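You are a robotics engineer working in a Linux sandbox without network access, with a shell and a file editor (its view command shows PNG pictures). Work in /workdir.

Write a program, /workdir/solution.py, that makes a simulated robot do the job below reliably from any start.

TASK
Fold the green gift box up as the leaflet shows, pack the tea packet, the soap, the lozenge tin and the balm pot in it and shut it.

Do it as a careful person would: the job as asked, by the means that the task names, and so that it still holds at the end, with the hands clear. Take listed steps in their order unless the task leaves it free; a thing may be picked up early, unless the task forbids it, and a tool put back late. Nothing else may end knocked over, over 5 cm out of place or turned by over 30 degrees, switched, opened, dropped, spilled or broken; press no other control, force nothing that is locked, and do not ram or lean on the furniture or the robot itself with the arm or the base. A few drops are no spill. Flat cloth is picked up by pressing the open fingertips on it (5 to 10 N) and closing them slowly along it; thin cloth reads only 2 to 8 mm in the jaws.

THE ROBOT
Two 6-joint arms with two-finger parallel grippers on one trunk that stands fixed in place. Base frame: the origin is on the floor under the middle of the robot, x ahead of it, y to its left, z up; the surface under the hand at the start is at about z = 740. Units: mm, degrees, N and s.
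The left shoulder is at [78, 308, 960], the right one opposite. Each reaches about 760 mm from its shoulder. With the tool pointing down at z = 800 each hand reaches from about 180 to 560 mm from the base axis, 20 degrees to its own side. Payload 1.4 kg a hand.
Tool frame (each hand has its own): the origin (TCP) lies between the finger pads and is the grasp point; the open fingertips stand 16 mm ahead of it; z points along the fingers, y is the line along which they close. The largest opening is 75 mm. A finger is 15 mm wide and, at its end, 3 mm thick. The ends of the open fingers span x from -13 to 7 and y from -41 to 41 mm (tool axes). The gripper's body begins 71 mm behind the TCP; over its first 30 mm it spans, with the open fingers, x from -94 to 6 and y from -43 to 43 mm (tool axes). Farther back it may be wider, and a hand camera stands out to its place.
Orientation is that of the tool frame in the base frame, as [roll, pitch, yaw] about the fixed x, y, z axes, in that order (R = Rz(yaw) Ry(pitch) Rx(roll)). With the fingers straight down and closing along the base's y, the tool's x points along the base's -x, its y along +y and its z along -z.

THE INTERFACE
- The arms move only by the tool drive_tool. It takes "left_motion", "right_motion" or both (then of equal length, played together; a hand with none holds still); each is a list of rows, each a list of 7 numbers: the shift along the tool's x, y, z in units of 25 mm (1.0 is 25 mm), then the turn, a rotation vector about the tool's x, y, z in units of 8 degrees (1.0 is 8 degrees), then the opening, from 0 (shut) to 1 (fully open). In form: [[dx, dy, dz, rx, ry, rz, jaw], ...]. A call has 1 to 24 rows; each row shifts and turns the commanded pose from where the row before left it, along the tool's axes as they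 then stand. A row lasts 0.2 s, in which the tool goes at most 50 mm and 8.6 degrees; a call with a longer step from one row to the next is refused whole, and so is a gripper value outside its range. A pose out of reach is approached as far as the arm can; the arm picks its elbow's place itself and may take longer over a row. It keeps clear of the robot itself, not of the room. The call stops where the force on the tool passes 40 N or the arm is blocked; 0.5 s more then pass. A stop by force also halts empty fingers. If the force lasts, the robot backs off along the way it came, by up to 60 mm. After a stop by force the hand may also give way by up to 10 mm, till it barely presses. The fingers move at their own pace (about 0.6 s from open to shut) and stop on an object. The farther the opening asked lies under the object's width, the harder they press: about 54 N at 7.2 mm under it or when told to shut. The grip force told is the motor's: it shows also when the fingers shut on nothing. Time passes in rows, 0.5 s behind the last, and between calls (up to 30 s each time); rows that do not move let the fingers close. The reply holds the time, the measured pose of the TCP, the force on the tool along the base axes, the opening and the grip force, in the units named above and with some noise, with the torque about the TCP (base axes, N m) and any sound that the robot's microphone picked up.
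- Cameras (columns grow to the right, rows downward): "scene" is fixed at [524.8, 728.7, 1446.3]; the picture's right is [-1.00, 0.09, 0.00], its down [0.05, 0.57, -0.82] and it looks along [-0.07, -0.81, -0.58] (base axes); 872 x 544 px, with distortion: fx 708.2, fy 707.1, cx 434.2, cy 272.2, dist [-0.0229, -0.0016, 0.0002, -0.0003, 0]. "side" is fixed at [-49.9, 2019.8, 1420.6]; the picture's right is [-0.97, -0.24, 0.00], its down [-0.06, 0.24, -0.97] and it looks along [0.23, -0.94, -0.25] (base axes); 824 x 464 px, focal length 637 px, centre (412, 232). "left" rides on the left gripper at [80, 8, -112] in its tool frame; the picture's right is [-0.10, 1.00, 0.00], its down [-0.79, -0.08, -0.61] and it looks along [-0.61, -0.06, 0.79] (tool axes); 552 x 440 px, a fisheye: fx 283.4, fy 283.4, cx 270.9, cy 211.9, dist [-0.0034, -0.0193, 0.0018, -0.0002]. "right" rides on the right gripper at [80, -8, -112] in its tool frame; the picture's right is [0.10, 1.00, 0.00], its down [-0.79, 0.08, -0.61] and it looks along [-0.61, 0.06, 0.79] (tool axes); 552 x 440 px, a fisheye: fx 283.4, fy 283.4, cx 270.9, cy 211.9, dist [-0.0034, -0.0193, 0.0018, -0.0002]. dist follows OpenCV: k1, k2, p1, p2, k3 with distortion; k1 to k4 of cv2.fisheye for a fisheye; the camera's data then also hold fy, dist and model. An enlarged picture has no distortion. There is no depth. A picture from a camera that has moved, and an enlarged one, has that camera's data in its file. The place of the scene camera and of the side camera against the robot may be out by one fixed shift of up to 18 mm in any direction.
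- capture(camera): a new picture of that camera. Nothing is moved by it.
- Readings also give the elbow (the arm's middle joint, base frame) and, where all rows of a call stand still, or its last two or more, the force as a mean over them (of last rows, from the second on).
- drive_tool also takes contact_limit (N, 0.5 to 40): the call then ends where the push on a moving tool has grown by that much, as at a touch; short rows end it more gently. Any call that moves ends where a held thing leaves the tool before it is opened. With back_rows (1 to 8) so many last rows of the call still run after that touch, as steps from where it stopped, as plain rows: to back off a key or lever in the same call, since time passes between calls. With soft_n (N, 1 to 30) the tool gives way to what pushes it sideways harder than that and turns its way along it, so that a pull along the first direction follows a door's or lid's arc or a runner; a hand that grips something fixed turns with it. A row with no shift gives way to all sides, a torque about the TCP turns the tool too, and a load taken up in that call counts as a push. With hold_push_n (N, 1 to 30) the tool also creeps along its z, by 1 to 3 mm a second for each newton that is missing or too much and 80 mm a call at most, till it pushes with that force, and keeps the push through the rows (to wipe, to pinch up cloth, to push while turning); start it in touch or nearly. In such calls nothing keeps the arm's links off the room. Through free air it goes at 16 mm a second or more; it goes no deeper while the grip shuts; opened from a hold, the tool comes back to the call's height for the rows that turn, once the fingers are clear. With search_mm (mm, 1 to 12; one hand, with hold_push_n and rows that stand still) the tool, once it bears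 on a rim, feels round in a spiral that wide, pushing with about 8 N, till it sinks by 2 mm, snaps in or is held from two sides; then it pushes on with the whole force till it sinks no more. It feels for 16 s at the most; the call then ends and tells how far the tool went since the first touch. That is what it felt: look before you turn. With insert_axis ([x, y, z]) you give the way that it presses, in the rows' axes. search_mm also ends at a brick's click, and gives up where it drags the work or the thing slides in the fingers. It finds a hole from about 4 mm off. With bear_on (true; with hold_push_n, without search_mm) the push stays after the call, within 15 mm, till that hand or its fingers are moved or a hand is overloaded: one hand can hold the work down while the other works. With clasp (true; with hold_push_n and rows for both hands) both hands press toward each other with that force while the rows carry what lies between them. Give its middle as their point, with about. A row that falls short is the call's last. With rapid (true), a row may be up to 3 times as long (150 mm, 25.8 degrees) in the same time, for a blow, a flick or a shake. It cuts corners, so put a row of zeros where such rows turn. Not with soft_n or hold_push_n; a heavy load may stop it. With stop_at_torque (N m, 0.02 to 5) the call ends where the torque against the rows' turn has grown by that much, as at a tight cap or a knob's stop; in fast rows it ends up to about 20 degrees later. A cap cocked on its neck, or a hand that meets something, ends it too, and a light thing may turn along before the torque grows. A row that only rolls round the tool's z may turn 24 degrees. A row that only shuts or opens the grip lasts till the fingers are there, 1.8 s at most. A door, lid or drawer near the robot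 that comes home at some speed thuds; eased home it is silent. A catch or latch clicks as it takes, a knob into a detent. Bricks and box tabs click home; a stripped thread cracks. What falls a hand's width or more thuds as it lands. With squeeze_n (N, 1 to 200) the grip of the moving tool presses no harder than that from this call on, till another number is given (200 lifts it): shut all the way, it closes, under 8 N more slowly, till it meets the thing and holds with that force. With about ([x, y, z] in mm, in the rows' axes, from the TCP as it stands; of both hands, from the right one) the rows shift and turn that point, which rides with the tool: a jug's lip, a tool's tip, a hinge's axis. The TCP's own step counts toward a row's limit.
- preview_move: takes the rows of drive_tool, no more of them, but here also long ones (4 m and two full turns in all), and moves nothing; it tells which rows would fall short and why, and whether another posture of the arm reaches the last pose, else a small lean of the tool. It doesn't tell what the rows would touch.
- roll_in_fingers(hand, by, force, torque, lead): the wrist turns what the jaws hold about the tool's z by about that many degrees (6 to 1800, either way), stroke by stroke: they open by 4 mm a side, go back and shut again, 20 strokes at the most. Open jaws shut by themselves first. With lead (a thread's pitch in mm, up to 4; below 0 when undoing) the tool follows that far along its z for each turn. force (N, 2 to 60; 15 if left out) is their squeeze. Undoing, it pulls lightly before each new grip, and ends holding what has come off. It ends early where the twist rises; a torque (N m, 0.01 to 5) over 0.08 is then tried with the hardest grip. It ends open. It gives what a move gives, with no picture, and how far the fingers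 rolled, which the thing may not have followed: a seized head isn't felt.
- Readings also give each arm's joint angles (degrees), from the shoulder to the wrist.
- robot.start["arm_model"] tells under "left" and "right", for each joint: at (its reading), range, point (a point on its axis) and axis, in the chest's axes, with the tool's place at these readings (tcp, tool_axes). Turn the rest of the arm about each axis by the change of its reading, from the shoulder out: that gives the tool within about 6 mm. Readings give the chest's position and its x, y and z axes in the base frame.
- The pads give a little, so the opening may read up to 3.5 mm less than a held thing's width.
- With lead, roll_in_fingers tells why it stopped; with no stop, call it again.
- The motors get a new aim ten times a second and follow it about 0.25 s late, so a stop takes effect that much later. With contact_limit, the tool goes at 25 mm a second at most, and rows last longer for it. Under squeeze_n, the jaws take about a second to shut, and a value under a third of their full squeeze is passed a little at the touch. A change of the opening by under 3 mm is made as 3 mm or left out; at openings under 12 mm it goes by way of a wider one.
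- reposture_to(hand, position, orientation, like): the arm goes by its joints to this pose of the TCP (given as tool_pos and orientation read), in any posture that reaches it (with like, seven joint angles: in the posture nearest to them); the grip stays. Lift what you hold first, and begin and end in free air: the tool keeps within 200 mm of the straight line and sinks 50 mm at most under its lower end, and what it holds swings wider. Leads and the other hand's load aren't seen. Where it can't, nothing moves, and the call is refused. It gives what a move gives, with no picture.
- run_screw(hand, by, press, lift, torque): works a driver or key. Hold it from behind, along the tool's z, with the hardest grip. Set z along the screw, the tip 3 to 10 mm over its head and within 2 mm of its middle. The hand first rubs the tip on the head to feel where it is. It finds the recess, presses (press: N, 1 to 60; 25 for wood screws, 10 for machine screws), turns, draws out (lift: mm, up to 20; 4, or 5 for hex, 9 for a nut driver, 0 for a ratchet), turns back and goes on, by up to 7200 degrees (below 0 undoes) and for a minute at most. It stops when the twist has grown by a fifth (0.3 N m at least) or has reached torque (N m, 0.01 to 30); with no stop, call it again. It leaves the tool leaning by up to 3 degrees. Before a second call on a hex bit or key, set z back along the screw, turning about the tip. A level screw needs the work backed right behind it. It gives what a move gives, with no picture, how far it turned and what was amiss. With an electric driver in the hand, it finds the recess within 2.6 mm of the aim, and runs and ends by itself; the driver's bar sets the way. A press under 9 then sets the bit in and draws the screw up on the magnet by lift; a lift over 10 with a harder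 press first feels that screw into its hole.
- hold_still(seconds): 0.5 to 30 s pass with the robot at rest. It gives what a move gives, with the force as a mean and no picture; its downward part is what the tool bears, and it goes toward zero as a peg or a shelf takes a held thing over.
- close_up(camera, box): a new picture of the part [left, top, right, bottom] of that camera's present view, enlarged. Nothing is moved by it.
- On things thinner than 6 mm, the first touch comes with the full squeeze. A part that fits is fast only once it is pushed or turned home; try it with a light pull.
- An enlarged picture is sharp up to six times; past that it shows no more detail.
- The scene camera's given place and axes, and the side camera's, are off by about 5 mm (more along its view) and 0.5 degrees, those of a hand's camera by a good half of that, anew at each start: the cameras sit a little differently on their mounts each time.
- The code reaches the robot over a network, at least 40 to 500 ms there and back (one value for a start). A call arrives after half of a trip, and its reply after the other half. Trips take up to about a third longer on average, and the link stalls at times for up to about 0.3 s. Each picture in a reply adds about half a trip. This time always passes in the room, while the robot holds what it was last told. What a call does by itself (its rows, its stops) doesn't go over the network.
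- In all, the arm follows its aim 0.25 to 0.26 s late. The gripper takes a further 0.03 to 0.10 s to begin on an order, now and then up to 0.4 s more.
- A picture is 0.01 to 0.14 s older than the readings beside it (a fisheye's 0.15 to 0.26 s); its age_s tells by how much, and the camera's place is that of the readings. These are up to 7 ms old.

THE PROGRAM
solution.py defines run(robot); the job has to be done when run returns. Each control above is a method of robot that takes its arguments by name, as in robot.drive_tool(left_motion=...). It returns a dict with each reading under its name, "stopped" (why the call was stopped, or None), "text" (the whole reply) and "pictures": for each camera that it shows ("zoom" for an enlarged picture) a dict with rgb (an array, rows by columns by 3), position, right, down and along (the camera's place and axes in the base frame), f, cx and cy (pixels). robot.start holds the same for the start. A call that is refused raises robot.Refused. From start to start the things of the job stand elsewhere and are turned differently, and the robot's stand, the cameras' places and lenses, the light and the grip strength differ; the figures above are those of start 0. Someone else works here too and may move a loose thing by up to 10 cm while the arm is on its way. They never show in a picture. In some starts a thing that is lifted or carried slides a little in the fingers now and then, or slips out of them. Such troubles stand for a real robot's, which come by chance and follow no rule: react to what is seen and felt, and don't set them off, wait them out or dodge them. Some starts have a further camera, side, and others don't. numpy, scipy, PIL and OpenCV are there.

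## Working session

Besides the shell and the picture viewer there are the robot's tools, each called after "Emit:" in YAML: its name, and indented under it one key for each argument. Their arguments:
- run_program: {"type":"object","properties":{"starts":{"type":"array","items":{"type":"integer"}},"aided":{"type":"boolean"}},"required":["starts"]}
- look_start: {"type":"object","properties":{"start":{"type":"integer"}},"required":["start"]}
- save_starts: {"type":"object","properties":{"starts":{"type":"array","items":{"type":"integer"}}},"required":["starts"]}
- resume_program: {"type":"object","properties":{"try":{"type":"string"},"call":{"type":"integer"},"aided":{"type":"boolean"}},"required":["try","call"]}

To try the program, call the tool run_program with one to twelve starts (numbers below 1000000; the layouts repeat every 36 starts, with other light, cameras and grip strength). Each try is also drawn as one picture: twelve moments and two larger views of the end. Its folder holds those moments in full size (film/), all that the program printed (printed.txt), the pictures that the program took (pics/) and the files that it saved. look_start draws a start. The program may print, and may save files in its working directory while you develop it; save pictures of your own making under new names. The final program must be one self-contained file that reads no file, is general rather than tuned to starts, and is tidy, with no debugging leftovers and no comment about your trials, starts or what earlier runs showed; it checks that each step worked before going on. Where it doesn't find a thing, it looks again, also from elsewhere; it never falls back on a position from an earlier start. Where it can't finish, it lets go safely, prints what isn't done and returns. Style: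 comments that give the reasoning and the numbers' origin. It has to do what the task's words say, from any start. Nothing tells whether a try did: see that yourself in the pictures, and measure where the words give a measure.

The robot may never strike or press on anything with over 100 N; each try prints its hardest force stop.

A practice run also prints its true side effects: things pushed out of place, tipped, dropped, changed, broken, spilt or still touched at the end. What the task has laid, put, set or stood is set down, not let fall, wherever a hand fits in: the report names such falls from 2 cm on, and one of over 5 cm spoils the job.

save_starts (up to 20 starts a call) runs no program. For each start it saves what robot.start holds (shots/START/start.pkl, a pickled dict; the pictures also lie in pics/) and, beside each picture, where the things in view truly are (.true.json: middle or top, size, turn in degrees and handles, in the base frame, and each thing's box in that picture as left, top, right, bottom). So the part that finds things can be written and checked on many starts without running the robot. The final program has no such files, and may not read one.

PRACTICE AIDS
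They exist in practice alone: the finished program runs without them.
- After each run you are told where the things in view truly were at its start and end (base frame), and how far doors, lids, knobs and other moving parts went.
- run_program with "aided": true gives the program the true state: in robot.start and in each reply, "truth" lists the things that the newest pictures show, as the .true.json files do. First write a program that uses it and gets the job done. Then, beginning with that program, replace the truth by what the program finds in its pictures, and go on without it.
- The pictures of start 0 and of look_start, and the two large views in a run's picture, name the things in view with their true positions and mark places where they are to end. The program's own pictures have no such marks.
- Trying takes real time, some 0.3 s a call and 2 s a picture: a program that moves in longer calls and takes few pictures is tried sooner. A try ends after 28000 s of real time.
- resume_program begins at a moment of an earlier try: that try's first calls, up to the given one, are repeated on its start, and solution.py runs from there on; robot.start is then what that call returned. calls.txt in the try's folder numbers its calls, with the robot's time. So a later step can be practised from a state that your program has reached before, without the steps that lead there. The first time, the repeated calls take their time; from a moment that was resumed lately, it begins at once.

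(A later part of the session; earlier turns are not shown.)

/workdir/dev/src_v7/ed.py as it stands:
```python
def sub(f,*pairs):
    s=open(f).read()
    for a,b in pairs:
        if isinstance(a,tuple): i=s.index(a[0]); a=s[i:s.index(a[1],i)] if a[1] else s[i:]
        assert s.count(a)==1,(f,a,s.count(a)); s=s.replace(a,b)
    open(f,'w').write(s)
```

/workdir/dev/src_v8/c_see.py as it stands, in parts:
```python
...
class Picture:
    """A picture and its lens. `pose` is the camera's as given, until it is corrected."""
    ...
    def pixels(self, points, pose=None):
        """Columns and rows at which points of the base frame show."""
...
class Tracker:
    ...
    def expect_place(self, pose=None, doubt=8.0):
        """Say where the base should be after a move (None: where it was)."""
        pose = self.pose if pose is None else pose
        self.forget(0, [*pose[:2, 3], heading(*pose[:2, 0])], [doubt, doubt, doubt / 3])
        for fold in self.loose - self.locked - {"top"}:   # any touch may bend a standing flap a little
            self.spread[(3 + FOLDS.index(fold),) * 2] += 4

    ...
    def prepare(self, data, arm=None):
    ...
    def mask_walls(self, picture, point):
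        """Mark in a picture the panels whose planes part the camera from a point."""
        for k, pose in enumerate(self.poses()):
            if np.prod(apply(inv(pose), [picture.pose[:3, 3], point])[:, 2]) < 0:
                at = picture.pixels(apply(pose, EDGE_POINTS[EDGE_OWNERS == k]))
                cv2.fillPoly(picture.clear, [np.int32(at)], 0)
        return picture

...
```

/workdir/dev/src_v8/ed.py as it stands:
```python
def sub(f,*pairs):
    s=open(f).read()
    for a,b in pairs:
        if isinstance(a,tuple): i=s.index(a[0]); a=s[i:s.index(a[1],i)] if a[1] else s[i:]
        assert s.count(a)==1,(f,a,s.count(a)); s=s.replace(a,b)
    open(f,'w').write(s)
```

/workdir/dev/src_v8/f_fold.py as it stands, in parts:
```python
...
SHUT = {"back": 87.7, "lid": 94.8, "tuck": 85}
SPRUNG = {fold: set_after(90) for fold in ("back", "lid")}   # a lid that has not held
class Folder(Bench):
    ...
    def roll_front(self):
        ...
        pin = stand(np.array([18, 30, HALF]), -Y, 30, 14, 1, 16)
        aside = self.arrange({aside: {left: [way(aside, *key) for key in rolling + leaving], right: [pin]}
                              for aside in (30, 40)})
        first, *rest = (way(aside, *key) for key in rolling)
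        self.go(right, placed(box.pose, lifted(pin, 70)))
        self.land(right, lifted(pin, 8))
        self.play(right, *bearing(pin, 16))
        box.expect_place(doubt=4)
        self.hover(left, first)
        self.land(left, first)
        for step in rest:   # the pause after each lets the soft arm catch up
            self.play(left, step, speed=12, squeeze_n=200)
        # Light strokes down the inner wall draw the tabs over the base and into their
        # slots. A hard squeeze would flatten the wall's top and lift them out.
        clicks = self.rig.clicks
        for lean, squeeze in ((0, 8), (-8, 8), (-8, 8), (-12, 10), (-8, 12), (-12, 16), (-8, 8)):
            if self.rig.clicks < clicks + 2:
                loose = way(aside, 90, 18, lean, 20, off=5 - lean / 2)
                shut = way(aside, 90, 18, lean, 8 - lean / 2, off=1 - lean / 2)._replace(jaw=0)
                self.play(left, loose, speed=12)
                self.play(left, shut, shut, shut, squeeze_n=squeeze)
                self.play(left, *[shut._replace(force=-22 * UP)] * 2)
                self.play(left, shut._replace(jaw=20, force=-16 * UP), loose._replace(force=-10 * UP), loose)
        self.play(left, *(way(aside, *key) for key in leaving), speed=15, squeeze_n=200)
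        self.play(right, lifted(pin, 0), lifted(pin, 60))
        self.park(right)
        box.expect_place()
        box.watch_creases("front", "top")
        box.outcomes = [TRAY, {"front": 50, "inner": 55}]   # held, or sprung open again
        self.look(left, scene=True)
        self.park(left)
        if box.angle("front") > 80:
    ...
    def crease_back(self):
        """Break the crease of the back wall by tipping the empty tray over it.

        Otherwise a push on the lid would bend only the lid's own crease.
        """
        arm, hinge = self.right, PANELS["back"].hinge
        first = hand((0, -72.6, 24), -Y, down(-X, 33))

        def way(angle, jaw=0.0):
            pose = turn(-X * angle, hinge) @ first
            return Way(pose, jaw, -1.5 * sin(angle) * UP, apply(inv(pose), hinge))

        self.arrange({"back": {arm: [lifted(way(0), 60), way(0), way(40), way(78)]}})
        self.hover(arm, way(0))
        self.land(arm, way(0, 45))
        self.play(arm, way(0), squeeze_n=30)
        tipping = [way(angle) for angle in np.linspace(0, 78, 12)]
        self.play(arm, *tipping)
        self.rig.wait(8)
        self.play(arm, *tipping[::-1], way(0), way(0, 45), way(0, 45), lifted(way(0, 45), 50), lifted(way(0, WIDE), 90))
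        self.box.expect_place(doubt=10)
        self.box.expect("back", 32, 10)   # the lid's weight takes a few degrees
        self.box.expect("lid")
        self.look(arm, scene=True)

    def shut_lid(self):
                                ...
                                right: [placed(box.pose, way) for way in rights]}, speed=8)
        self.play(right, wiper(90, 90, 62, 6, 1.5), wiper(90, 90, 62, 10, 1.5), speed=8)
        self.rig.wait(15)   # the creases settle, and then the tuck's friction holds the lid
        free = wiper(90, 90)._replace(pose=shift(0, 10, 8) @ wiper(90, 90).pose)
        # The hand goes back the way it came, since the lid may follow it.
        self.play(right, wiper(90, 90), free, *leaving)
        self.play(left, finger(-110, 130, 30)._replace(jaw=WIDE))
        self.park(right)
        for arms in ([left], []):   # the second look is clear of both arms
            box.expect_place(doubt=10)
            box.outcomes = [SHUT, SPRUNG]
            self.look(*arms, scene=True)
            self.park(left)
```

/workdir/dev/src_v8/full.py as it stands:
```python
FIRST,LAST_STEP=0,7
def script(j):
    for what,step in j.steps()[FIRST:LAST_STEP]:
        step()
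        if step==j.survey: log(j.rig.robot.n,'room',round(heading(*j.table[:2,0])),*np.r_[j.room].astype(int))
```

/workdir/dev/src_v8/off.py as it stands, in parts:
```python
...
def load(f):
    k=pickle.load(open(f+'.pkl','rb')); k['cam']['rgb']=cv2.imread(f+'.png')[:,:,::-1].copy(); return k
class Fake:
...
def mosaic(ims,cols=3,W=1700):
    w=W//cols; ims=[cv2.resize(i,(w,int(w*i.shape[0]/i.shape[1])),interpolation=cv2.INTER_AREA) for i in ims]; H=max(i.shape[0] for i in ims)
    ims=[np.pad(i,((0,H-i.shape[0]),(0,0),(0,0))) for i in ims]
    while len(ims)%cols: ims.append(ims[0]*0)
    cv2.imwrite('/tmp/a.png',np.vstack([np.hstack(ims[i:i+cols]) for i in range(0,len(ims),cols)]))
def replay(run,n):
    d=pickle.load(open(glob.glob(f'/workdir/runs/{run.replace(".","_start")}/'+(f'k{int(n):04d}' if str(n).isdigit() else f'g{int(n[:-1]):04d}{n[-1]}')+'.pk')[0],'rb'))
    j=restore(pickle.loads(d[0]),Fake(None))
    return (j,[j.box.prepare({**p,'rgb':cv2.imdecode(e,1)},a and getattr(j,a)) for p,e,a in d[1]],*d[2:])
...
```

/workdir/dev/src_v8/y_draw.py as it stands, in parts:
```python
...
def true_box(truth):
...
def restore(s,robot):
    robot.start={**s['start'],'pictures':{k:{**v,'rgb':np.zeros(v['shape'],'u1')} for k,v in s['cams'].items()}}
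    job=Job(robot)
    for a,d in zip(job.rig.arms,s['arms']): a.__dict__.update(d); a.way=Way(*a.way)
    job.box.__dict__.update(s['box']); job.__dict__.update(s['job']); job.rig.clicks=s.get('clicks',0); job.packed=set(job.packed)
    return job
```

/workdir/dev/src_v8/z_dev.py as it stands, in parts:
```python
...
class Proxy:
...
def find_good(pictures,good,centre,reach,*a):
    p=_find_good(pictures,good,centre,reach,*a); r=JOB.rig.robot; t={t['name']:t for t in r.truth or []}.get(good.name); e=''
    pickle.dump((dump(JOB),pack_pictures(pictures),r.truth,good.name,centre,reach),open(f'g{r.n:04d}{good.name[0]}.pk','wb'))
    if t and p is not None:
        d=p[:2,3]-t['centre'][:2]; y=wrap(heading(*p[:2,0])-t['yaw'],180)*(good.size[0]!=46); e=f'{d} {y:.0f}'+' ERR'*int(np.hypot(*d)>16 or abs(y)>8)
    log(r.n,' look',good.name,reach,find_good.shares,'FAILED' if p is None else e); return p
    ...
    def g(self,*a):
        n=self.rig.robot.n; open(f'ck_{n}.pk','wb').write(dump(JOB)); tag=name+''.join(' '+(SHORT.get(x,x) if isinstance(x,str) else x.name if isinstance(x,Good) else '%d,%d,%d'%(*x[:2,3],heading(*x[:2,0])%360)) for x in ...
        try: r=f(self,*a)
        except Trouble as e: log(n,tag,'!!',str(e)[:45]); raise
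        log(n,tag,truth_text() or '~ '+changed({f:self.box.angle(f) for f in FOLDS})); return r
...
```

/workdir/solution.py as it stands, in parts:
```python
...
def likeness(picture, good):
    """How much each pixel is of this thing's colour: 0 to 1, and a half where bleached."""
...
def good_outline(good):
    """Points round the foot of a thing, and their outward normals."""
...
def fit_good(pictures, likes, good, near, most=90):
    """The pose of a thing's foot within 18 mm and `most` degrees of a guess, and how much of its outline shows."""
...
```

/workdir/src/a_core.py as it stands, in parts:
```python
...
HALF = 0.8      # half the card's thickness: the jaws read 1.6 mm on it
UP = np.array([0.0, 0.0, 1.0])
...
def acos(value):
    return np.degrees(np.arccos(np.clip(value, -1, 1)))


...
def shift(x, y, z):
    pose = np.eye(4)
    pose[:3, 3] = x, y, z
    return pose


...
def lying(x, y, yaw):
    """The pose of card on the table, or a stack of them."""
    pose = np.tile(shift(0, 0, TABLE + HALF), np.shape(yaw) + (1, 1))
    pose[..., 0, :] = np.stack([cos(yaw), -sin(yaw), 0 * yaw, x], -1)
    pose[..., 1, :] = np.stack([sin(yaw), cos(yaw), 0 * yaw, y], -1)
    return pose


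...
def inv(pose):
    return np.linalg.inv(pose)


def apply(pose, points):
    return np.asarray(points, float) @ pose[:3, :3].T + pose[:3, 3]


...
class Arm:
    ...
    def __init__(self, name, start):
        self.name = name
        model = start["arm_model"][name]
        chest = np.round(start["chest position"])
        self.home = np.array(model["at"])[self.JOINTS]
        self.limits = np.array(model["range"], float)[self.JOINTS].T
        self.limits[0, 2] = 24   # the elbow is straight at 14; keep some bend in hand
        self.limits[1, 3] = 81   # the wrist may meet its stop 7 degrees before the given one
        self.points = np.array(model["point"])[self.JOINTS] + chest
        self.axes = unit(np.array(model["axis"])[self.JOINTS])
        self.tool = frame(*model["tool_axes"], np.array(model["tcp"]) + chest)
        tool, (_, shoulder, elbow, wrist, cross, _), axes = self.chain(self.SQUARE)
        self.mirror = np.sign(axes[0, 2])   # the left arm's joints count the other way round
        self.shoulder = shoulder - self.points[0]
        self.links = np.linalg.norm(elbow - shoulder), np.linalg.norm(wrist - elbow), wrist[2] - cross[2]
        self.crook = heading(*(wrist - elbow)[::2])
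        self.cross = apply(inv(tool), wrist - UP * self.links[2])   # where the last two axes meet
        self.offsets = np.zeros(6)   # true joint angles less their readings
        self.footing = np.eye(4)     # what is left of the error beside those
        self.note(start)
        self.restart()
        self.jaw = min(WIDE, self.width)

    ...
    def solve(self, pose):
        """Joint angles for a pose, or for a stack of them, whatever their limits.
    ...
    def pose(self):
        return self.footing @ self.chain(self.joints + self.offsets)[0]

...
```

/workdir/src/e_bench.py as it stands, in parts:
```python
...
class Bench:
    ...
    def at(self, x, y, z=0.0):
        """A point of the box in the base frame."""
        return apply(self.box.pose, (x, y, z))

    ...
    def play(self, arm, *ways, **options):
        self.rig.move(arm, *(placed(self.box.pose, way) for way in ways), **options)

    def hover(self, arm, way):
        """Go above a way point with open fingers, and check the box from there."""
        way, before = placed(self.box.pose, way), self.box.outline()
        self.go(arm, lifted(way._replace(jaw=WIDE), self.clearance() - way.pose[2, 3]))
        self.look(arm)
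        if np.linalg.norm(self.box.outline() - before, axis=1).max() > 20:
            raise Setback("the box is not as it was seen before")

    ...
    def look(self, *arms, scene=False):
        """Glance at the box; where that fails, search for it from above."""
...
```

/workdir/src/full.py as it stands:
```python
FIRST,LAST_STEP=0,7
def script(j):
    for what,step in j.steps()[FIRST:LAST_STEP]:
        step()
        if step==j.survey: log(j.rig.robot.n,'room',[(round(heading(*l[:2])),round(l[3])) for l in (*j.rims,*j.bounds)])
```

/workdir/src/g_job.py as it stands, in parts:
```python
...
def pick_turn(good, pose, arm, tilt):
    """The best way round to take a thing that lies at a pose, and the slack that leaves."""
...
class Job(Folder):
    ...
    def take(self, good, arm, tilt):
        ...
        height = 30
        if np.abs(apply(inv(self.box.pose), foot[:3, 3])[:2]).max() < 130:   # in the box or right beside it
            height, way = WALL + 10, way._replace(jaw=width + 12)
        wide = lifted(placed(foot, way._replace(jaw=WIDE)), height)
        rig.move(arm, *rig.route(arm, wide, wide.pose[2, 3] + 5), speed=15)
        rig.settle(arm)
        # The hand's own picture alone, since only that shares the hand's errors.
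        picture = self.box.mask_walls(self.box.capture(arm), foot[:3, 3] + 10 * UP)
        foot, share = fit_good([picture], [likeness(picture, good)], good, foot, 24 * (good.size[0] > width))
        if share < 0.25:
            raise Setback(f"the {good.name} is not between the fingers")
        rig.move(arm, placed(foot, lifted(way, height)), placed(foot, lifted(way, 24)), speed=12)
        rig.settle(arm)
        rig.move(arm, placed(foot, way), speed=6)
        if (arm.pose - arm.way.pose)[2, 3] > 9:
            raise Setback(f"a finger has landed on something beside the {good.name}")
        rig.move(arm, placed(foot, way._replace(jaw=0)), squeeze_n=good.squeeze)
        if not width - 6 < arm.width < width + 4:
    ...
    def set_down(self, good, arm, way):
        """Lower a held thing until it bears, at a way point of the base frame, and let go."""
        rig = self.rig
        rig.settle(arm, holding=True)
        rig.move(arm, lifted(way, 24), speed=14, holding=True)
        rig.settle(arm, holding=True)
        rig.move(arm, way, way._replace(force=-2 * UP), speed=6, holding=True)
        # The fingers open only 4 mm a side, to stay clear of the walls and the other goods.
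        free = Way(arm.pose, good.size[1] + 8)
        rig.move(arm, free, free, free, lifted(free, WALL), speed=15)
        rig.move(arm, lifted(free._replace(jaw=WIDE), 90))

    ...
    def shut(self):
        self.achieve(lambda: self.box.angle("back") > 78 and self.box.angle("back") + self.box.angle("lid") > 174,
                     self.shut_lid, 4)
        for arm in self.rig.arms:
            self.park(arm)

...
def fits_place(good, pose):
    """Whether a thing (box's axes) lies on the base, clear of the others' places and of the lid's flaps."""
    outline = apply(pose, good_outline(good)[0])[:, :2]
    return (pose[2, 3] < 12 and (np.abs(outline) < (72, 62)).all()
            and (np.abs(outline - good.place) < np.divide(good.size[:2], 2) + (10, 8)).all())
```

```bash
cd /workdir/src && cat t13.py; python3 t13.py 073; sed -n '1,/^def find_border/p' d_goods.py
```

```text
# t13.py run[.start]... : where the goods truly lie in the box after each change
from off import *
for a in sys.argv[1:]:
  for d in sorted(glob.glob('/workdir/runs/'+a.replace('.','_start')+('' if '.' in a else '*'))):
    last={}; print('\n'+d[-11:],end=': ')
    for f in sorted(glob.glob(d+'/[kg]0*.pk')+glob.glob(d+'/[kg]1*.pk'),key=lambda f:f.split('/')[-1][1:5]):
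        r=pickle.load(open(f,'rb')); t=r[2]; b=true_box(t or [])
        if b is None: continue
        for g in GOODS:
            for x in t:
                if x['name']==g.name:
                    p=apply(inv(lying(*b)),x['centre'])
                    if abs(p[:2]).max()<100 and np.linalg.norm(p-last.get(g.name,1e3))>3:
                        last[g.name]=p; print(int(f.split('/')[-1][1:5]),(r[1][0][2] or 's')[0],g.name[:4],'%d,%d'%tuple(p[:2]-g.place),'%d°'%wrap(x['yaw']-b[2],180) if g.name[0]!='b' else '','z%d'%p[2] if p[2]>12 else '',end='; ')

073_start56: 
073_start62: 577 r tea  2,0 0° z107; 584 r tea  1,1 0° ; 599 l soap 0,-1 0° z104; 606 l soap 0,0 0° ; 621 l loze -3,1 0° z102; 628 l loze -5,3 0° ; 644 r balm 4,-3  z106; 654 r balm 5,2  ; 
073_start63: 567 r tea  2,-2 0° z106; 573 r tea  3,1 0° ; 590 l soap -5,0 0° z100; 599 l soap -5,0 0° ; 617 l loze -8,0 -1° z102; 623 l loze -9,1 -1° ; 637 r balm 21,2  z100; 645 r tea  8,1 -1° ; 645 r balm 20,0  ; 661 r balm 1,-3  z107; 667 r balm 1,0  ; 
073_start64: 565 r tea  7,0 0° z102; 609 r tea  4,0 0° ; 626 l soap -1,1 0° z99; 636 l soap 0,2 0° ; 653 l loze 4,0 -1° z104; 662 l loze 0,-1 -1° ; 708 r balm 13,-1  z99; 714 r balm 14,0  ; 726 r soap 0,0 0° ; 726 r balm 4,-1  z105; 736 r balm 7,3  ; 
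073_start65: 540 r tea  1,-2 0° z102; 550 r tea  2,0 0° ; 566 l soap -3,-2 0° z101; 577 l soap -4,1 0° ; 590 l loze -7,3 -1° z102; 596 l loze -9,0 0° ; 614 r loze 1,-1 0° z101; 624 r loze 4,0 0° ; 642 r balm 9,0  z103; 651 r balm 9,2  ; 665 r balm 5,0  z101; 674 r balm 4,-1  ; 
073_start66: 548 r tea  0,0 0° z109; 558 r tea  4,1 0° ; 607 l soap 1,0 0° z103; 618 l soap 1,-1 0° ; 636 l loze 0,-1 0° z109; 644 l loze -1,0 0° ; 658 r balm 2,-1  z91; 667 r balm -7,-4  ; 679 r balm -1,0  z105; 688 r balm 2,0  ; 
073_start67: 573 l tea  1,-1 -1° z104; 579 l tea  0,0 0° ; 614 l soap -1,-5 0° z100; 625 l soap -3,0 0° ; 639 l loze -6,-1 -1° z103; 646 l loze -8,1 0° ; 663 l balm 14,-2  z98; 674 l balm 11,-2  ; 690 r soap -3,-4 -3° ; 690 r balm 4,2  z103; 700 r balm 5,1  ; 737 l tea  4,-1 0° ; 
073_start68: 
073_start69: 629 r tea  3,-3 0° z105; 636 r tea  0,-1 0° ; 651 r soap 7,0 0° z102; 661 r soap 5,0 0° ; 679 l loze -7,2 0° z99; 686 l loze -9,2 0° z21; 703 r loze 9,-4 0° z117; 709 r loze 8,-1 0° ; 726 r balm 4,0  z104; 732 r balm 4,0  ; 
073_start70: 682 r tea  9,-3 0° z105; 691 r tea  8,1 0° ; 705 l soap 0,0 0° z103; 716 l soap 0,-2 0° ; 734 l loze -3,-2 0° z96; 740 l loze -6,1 0° ; 753 l balm 3,1  z106; 765 l balm -9,0  ; 792 r balm 3,-2  z101; 802 r balm 4,0  ; 
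073_start71: 476 r tea  3,-2 0° z106; 482 r tea  3,2 0° ; 495 r soap 6,2 0° z105; 502 r soap 6,2 0° ; 515 l loze -1,1 0° z102; 525 l loze -10,6 0° z22; 541 r loze -2,0 0° z97; 548 r loze -2,-1 0° z20; 563 r loze 13,0 1° z114; 569 r loze 12,0 0° ; 584 r loze 0,0 0° z105; 590 r loze 0,0 0° ; 604 r balm 3,1  z105; 611 r balm 4,2  ; 
073_start77: 531 r tea  0,-1 0° z99; 537 r tea  0,0 0° ; 555 r soap 5,0 0° z105; 564 r soap 5,2 0° ; 582 l loze 14,3 0° z100; 591 l loze 10,-2 0° ; 605 r loze -1,-1 0° z107; 613 r loze 0,1 0° ; 627 r balm 7,0  z106; 639 r balm 6,0  ; # --------------------------------------------------------------------------
# The goods and the table
# --------------------------------------------------------------------------

BOARD = TABLE + 8   # top of the board on which the goods lie
LEVELS = (BOARD, TABLE + 1, TABLE + 21)   # on it, on the table or the card, on one another
# Size; tints in plain and in bright light; place in the box. A tint is red less
# green and green less blue, as parts of their sum. The places leave 16 mm for a
# finger before and behind each thing, and keep the lid's flaps free.
Good = namedtuple("Good", "name size tints place squeeze")
GOODS = [Good("tea packet", (66, 46, 20), [(0.07, 0.31), (0.11, 0.25), (0.02, 0.19)], (28, 30), 10),
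         Good("soap", (60, 42, 20), [(0.08, -0.17), (0.09, -0.09)], (-34, -25), 15),
         Good("lozenge tin", (58, 38, 18), [(0.58, -0.02), (0.33, -0.01)], (33, -28), 15),
         Good("balm pot", (46, 46, 19), [(-0.19, -0.24), (-0.11, -0.14)], (-41, 32), 15)]
# Board, table top, card and the grey robot.
OTHER_TINTS = [(0.17, 0.13), (0.24, 0.11), (0.08, 0.11), (0.1, 0.16), (-0.2, 0.12), (-0.15, 0.03), (0, 0)]


def likeness(picture, good):
    """How much each pixel is of this thing's colour: 0 to 1, and a half where bleached."""
    rgb = cv2.GaussianBlur(picture.rgb, (0, 0), 0.7)
    tint = -np.diff(rgb) / (rgb.sum(2, keepdims=True) + 15)

    def distance(tints):
        return np.min([np.hypot(tint[..., 0] - u, tint[..., 1] - v) for u, v in tints], 0)

    others = OTHER_TINTS + [tint for other in GOODS if other is not good for tint in other.tints]
    like = np.clip(0.5 + (distance(others) - distance(good.tints)) / 0.1, 0, 1)
    return np.float32(np.maximum(like, 0.5 * (rgb[..., 1] > 240)))


def good_outline(good):
    """Points round the foot of a thing, and their outward normals."""
    length, width, _ = good.size
    if length == width:
        normals = np.array([(cos(angle), sin(angle), 0) for angle in range(0, 360, 15)])
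        return normals * width / 2, normals
    normals = np.repeat([(1, 0, 0), (0, 1, 0), (-1, 0, 0), (0, -1, 0)], 6, 0)
    along = np.cross(UP, normals) * np.tile(np.linspace(-0.8, 0.8, 6), 4)[:, None]
    return (normals + along) * good.size / 2, normals


def fit_good(pictures, likes, good, near, most=90):
    """The pose of a thing's foot within 18 mm and `most` degrees of a guess, and how much of its outline shows."""
    flat_points, flat_normals = good_outline(good)
    steps = np.linspace(-1, 1, 13)
    slides = np.array(corners(steps, steps, [0.0]))
    for reach, swing in ((18, most), (6, most / 4), (2, most / 16)):
        scores = np.zeros((len(steps), len(slides)))
        seen = np.full_like(scores, 8)   # a few points in view prove little
        for row, step in enumerate(steps):
            pose = near @ turn(UP * step * swing)
            points, normals = apply(pose, flat_points), flat_normals @ pose[:3, :3].T
            for picture, like in zip(pictures, likes):
                # The outline is the foot on the near side and the top on the far one.
                far = ((picture.pose[:3, 3] - points) * normals).sum(1) < 0
                rim = points + np.outer(far, pose[:3, 2]) * good.size[2] + reach * (slides @ near[:3, :3].T)[:, None]
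                for offset in np.array([1, 2, 4]) * max(1, reach / 12):
                    inner, outer = (picture.pixels(rim + s * offset * normals) for s in (-1, 1))
                    clear = picture.clear[picture.cells(outer)]
                    scores[row] += ((picture.sample(like, inner) - picture.sample(like, outer)) * clear).sum(1)
                    seen[row] += clear.sum(1)
        best = np.unravel_index(scores.argmax(), scores.shape)
        near = near @ shift(*reach * slides[best[1]]) @ turn(UP * steps[best[0]] * swing)
    return near, scores[best] / seen[best]


def find_good(pictures, good, centre, reach):
    """The pose of a thing that lies within reach of `centre`, or None."""
    cell = 4.0
    span = np.arange(-reach - 60, reach + 60, cell)
    grid = np.stack(np.meshgrid(span, span, [0.0]), -1)[:, :, 0] + centre
    likes = [likeness(picture, good) for picture in pictures]
    plan, seen = 0, 0.01
    for picture, like in zip(pictures, likes):
        at = picture.pixels(grid + UP * good.size[2] / 2)
        plan += picture.sample(like * picture.clear, at)
        seen += picture.sample(np.float32(picture.clear), at)
    # A patch of the thing's size stands out; a large cloth of its colour does not.
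    patch = cv2.blur(plan / seen, (9, 9)) - 1.3 * cv2.blur(plan / seen, (31, 31))
    patch[np.linalg.norm(grid - centre, axis=2) > reach] = -1
    fits = []
    while len(fits) < 9 and patch.max() > 0.1:
        spot = grid[np.unravel_index(patch.argmax(), patch.shape)]
        patch[np.linalg.norm(grid - spot, axis=2) < 45] = -1
        fits += [fit_good(pictures, likes, good, shift(*spot[:2], level)) for level in LEVELS]
    # In doubt it lies at the height of `centre`.
    pose, share = max(fits, key=lambda fit: fit[1] - min(0.2, abs(fit[0][2, 3] - centre[2]) / 35),
                      default=(None, 0))
    find_good.shares = [round(float(f[1]), 2) for f in fits]
    return pose if share > 0.25 else None


def find_border(pictures, mix, points, angles, gaps):
```

```bash
cd /workdir/src && python3 - <<'E'
from ed import sub
sub('f_fold.py',(('''        for arms in ([left], []):''',None),'''        box.expect_place(doubt=10)
        box.outcomes = [SHUT, SPRUNG]
        self.look(left, scene=True)

'''))
E
ls ../runs/073_start63/pics | tail -32 | tr '\n' ' '; cat > t18.py <<'E'
# the last picture before each grip: fit and depth by scale
from off import *
ims=[]
for a in sys.argv[1:]:
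  for d in sorted(glob.glob('/workdir/runs/'+a.replace('.','_start')+('' if '.' in a else '*'))):
    pics=[(f,json.load(open(f))) for f in sorted(glob.glob(d+'/pics/*_[lr]*.json')) if 'true' not in f]
    for f in sorted(glob.glob(d+'/g0*.pk')):
        j,ps,t,name,centre,reach=replay(d.split('/')[-1],f.split('/')[-1][1:-3]); g=[x for x in GOODS if x.name==name][0]; arm=ps[0].arm
        if reach!=30 or np.linalg.norm(centre-j.at(*g.place,HALF))<.01: continue
        seen=find_good(ps,g,centre,reach)
        if seen is None: continue
        k=int(np.argmin([np.linalg.norm(np.subtract(c['position'],ps[0].data['position'])) for _,c in pics]))+1
        pf,c=pics[k]; data={**ps[0].data,**{x:c[x] for x in('position','right','down','along')},'rgb':cv2.imread(pf[:-4]+'png')[:,:,::-1]}
        arm.joints=arm.solve(Picture(data).given@inv(j.box.given_mounts[arm.name])); p=j.box.prepare(data,arm); tilt=round(acos(-arm.pose[2,2]))
        foot,_=pick_turn(g,seen,arm,tilt); j.box.mask_walls(p,foot[:3,3]+10*UP); like=likeness(p,g); most=24*(g.size[0]>g.size[1])
        fit,sh=fit_good([p],[like],g,foot,most); ray=fit[:3,3]+10*UP-p.pose[:3,3]; ray/=ray[2]
        dz=np.arange(-15,16,2.5); sc=np.array([fit_good([p],[like],g,shift(*ray*z)@fit,most/4)[1] for z in dz]); w=np.maximum(0,sc-sc.max()+.06); z=w@dz/w.sum()
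        n=int(f.split('/')[-1][1:5]); held='-'
        for kf in sorted(glob.glob(d+'/[kg]0*.pk'),key=lambda f:f.split('/')[-1][1:5]):
            if n+4<int(kf.split('/')[-1][1:5])<n+28:
                tt=pickle.load(open(kf,'rb'))[2]; b=true_box(tt); x=[x for x in tt if x['name']==name]
                if x and b is not None:
                    q=apply(inv(lying(*b)),x[0]['centre'])
                    if q[2]<30: held='%d'%((q[0]-g.place[0])*np.sign((lying(*b)[:3,0]@ -restore(pickle.loads(pickle.load(open(kf,'rb'))[0]),Fake(None)).rig.arms[arm.name=='right'].pose[:3,0]))); break
        print(d[-2:],n,name[:4],arm.name[0],tilt,'lev%d'%(foot[2,3]-740),'%.2f'%sh,'moved%d'%(inv(foot)@fit)[0,3],'scale dx %.0f'%(ray@fit[:3,0]*z),'true dx',held,end=' | ')
        im=np.uint8(p.rgb[:,:,::-1]).copy(); im=cv2.resize(im,None,fx=2,fy=2); o=good_outline(g)[0]
        for u in p.pixels(apply(fit,np.vstack([o,o+UP*g.size[2]]))): cv2.circle(im,tuple(np.int32(u*2+.5).tolist()),1,(0,255,0),-1)
        u,v=np.int32(p.pixels(fit[:3,3]+10*UP)*2); im=im[max(0,v-130):v+130,max(0,u-150):u+150].copy(); cv2.putText(im,f'{d[-2:]} {n} {held}',(2,16),0,.6,(0,255,255),2)
        if held=='-' or abs(int(held))>8: ims.append(im)
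    print()
mosaic(ims,6,1680)
E
python3 t18.py 073
```

```text
688_right.json 688_right.png 693_right.json 693_right.png 701_right.json 701_right.png 702_right.json 702_right.png 703_zoom.json 703_zoom.png 705_right.json 705_right.png 706_zoom.json 706_zoom.png 709_right.json 709_right.png 718_right.json 718_right.png 724_right.json 724_right.png 725_right.json 725_right.png 726_zoom.json 726_zoom.png 736_left.json 736_left.png 760_left.json 760_left.png 761_zoom.json 761_zoom.png 763_zoom.json 763_zoom.png 
62 565 tea  r 22 lev8 0.70 moved0 scale dx 2 true dx -1 | 62 590 soap l 30 lev8 0.86 moved1 scale dx -0 true dx 0 | 62 611 loze l 22 lev8 0.60 moved-5 scale dx 9 true dx 5 | 62 634 balm r 30 lev8 0.69 moved1 scale dx 5 true dx -5 | 
63 555 tea  r 15 lev8 0.78 moved0 scale dx -3 true dx -3 | 63 579 soap l 30 lev8 0.82 moved0 scale dx 3 true dx 5 | 63 604 loze l 15 lev8 0.55 moved-6 scale dx 10 true dx 9 | 63 629 balm r 30 lev1 0.64 moved5 scale dx -7 true dx -20 | 63 650 balm r 15 lev1 0.56 moved0 scale dx 5 true dx -1 | 
64 557 tea  r 30 lev8 0.76 moved3 scale dx -2 true dx - | 64 594 tea  r 30 lev8 0.76 moved1 scale dx -3 true dx -4 | 64 615 soap l 30 lev8 0.88 moved-1 scale dx -0 true dx 0 | 64 641 loze l 30 lev8 0.56 moved6 scale dx 11 true dx 0 | 64 667 balm l 30 lev8 0.11 moved-16 scale dx -7 true dx 91 | 64 699 balm r 30 lev8 0.84 moved2 scale dx -3 true dx -14 | 64 719 balm r 15 lev1 0.53 moved0 scale dx 3 true dx -7 | 
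65 529 tea  r 15 lev8 0.71 moved2 scale dx -4 true dx -2 | 65 556 soap l 30 lev8 0.86 moved-1 scale dx 0 true dx 4 | 65 582 loze l 15 lev8 0.55 moved-2 scale dx 10 true dx 9 | 65 602 loze r 15 lev1 0.68 moved0 scale dx 4 true dx -4 | 65 629 balm r 30 lev8 0.74 moved0 scale dx 4 true dx -9 | 65 656 balm r 15 lev1 0.60 moved0 scale dx 4 true dx -4 | 
66 536 tea  r 15 lev8 0.86 moved0 scale dx -1 true dx -4 | 66 563 soap r 30 lev8 0.39 moved13 scale dx 15 true dx 44 | 66 600 soap l 30 lev8 0.84 moved0 scale dx -2 true dx -1 | 66 623 loze l 30 lev8 0.53 moved4 scale dx 12 true dx 1 | 66 650 balm r 30 lev8 0.65 moved0 scale dx 6 true dx 7 | 66 672 balm r 15 lev1 0.65 moved1 scale dx 3 true dx -2 | 
67 561 tea  l 22 lev8 0.76 moved0 scale dx 2 true dx 0 | 67 584 soap l 22 lev8 0.18 moved7 scale dx -9 true dx 15 | 67 603 soap l 22 lev8 0.81 moved0 scale dx 3 true dx 3 | 67 630 loze l 15 lev8 0.57 moved-4 scale dx 8 true dx 8 | 67 651 balm l 30 lev1 0.82 moved3 scale dx -2 true dx -11 | 67 680 balm r 15 lev1 0.61 moved-1 scale dx -1 true dx -5 | 

69 618 tea  r 15 lev8 0.59 moved-12 scale dx -1 true dx 0 | 69 641 soap r 22 lev8 0.72 moved7 scale dx -4 true dx -5 | 69 667 loze l 30 lev8 0.51 moved-6 scale dx 12 true dx 9 | 69 692 loze r 15 lev1 0.55 moved3 scale dx -10 true dx -8 | 69 714 balm r 22 lev8 0.65 moved1 scale dx 5 true dx -4 | 
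70 673 tea  r 22 lev8 0.66 moved2 scale dx -4 true dx -8 | 70 697 soap l 22 lev8 0.89 moved-1 scale dx -0 true dx 0 | 70 721 loze l 15 lev8 0.56 moved-1 scale dx 9 true dx 6 | 70 745 balm l 30 lev8 0.49 moved-1 scale dx 11 true dx 9 | 70 782 balm r 15 lev1 0.73 moved0 scale dx 1 true dx -4 | 
71 469 tea  r 15 lev8 0.76 moved2 scale dx -3 true dx -3 | 71 487 soap r 22 lev8 0.74 moved2 scale dx -3 true dx -6 | 71 508 loze l 30 lev8 0.56 moved0 scale dx 10 true dx 10 | 71 531 loze r 15 lev21 0.56 moved0 scale dx 8 true dx 2 | 71 553 loze r 15 lev1 0.64 moved0 scale dx -5 true dx -12 | 71 574 loze r 15 lev1 0.75 moved0 scale dx 7 true dx 0 | 71 595 balm r 22 lev8 0.73 moved1 scale dx 4 true dx -4 | 
77 522 tea  r 15 lev8 0.75 moved4 scale dx -3 true dx 0 | 77 542 soap r 30 lev8 0.74 moved7 scale dx -4 true dx -5 | 77 570 loze l 30 lev1 0.86 moved1 scale dx -0 true dx -10 | 77 597 loze r 15 lev1 0.76 moved0 scale dx 6 true dx 0 | 77 618 balm r 22 lev8 0.82 moved2 scale dx 3 true dx -6 | 
```

View /tmp/a.png

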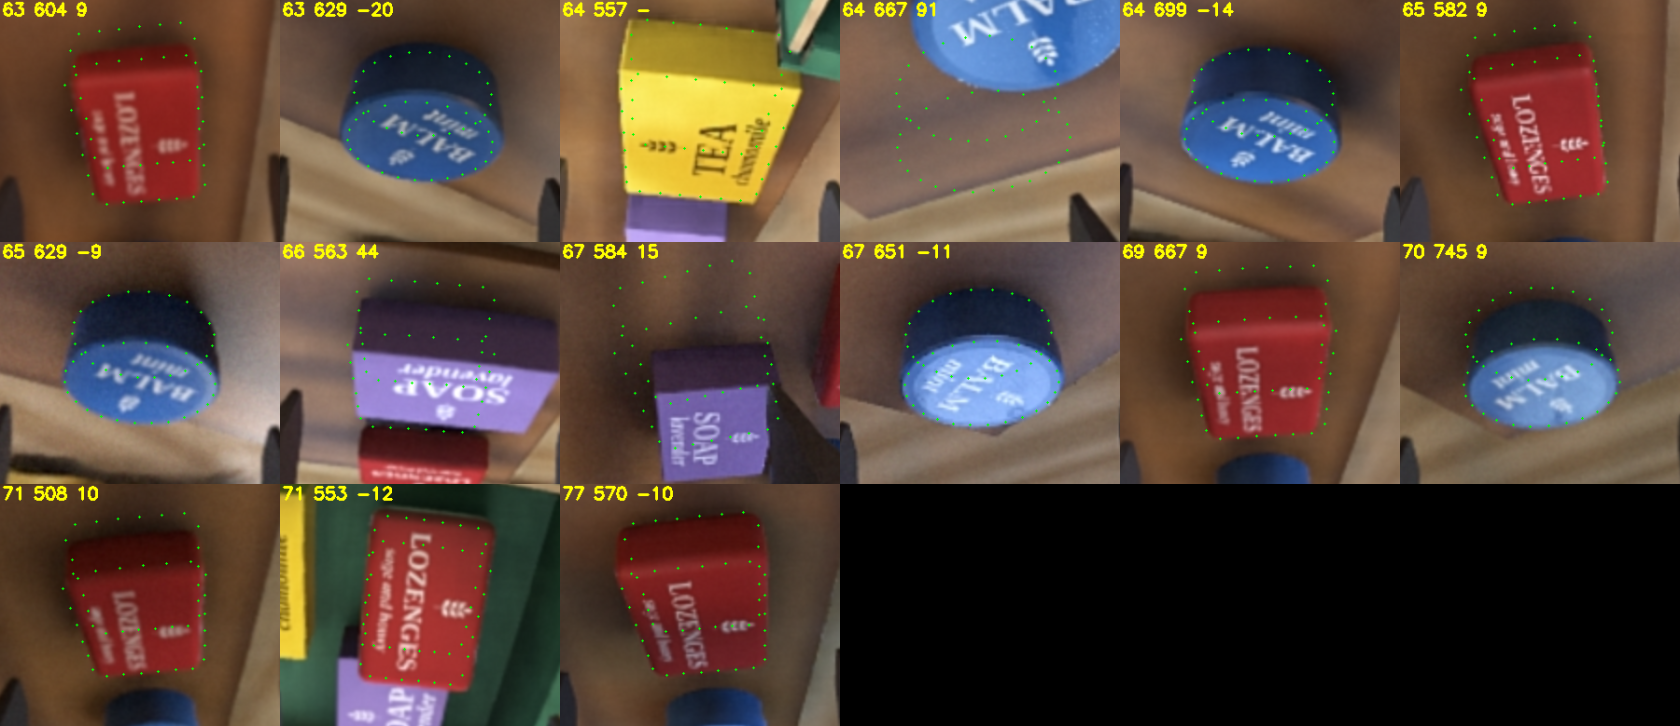

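```bash
cd /workdir/src && sed -n 340,349p ../runs/073_start64/calls.txt | cut -c1-200; for s in 62 63 64 65 66 67 69 70 71 77; do echo $s $(grep -E "heard|left hand\):" ../runs/073_start$s/log.txt | sed -E 's/ NOTE (heard: )?//; s/stopped in row//; s/ J .*//; s/the held thing.*/slip/' | tr '\n' ';'); done; ./l2 073.69 359 412 | cut -c1-150
```

```text
340 612.3 s drive_tool
341 614.4 s drive_tool
342 615.7 s drive_tool
343 617.1 s drive_tool
344 618.0 s drive_tool
345 619.8 s drive_tool
346 621.5 s drive_tool
347 622.5 s drive_tool
348 624.7 s drive_tool
349 626.8 s drive_tool
62 394 click, click;
63 358 2 (left hand): at 40 N;320 roll_front !! 2 (left hand): the force on th;403 click, click;
64 347 2 (left hand): at 59 N;312 roll_front !! 2 (left hand): the force on th;399 click, click;
65 318 2 (left hand): at 40 N;282 roll_front !! 2 (left hand): the force on th;364 click, click;
66 339 2 (left hand): at 40 N;300 roll_front !! 2 (left hand): the force on th;382 click, click;
67 385 click, click;
69 442 click, click;
70 481 click, click;
71 304 1 (left hand): slip;327 click, click;
77 363 2 (left hand): slip;384 click, click;

== 073_start69
359  look rs  452/494 419 -277 184  
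361  look r  156/158 419 -277 184  
372  look rs  455/505 374 -215 179  
359 carry 370,-216,178 | 377 -221 179 fro:47 inn:46
381  look l  114/137 372 -212 180  ERR inn:-11 
359 roll_front !! the box is not as it was seen before
388  look rs  506/551 377 -216 179  
397  look l  124/143 374 -213 180  ERR 
388 roll_front !! the box is not as it was seen before
404  look rs  511/558 380 -217 179  
404 roll_front | 388 -221 179  TAB -68.9 -0.30
end 778 1144.3 real 2189
```

```bash
cd /workdir/src && python3 - <<'E'
from ed import sub
sub('d_goods.py',
('# Size; tints in plain','# Size, less rounded edges; tints in plain'),
('(-34, -25)','(-36, -25)'),('(58, 38, 18)','(56.5, 37, 17.5)'),('(33, -28)','(35, -28)'),('(46, 46, 19)','(44.5, 44.5, 18.5)'),('(-41, 32)','(-42, 32)'),
('''def find_good(''','''def fit_depth(picture, good, near):
    """The same from one close picture, in which the thing's size tells how far off it is."""
    likes, most = [likeness(picture, good)], 24 * (good.size[0] > good.size[1])
    near, _ = fit_good([picture], likes, good, near, most)
    sight = near[:3, 3] + 10 * UP - picture.pose[:3, 3]
    rises = np.linspace(-12.5, 12.5, 11)   # the hand's height may be out by about that
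    poses, shares = zip(*(fit_good([picture], likes, good, shift(*sight / sight[2] * rise) @ near, most / 4)
                          for rise in rises))
    scores = shares - (rises / 45) ** 2
    pose = poses[scores.argmax()]
    pose[:3, 3] = np.average(poses, 0, np.maximum(0, scores - scores.max() + 0.06))[:3, 3]
    return pose, scores.max()


def find_good('''))
sub('z_dev.py',('good.size[0]!=46','good.size[0]>50'))
sub('g_job.py',
('''        foot, share = fit_good([picture], [likeness(picture, good)], good, foot, 24 * (good.size[0] > width))
        if share < 0.25:''','''        foot, share = fit_depth(picture, good, foot)
        if share < 0.3:'''),('< (72, 62)','< (73, 62)'),('good.size[1] + 8)','good.size[1] + 9)'))
sub('e_bench.py',('''    def hover(self, arm, way):
        """Go above a way point with open fingers, and check the box from there."""''','''    def hover(self, arm, way, most=20):
        """Go above a way point with open fingers, and check that no corner is over `most` mm off."""'''),('.max() > 20:','.max() > most:'))
sub('f_fold.py',('''        self.hover(left, first)
''','''        self.hover(left, first, 40)   # the inner wall is hard to make out
'''),
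('''                self.play(left, *[shut._replace(force=-22 * UP)] * 2)
                self.play(left, shut._replace(jaw=20, force=-16 * UP), loose._replace(force=-10 * UP), loose)
''','''                # The push is eased before the fingers open, or they would shoot down on the base.
                self.play(left, *(shut._replace(force=-push * UP) for push in (22, 22, 22, 22, 22, 10)))
                self.play(left, shut._replace(jaw=20, force=-10 * UP), loose._replace(force=-8 * UP), loose)
'''))
E
./mk full.py
```

```text
(no output)
```

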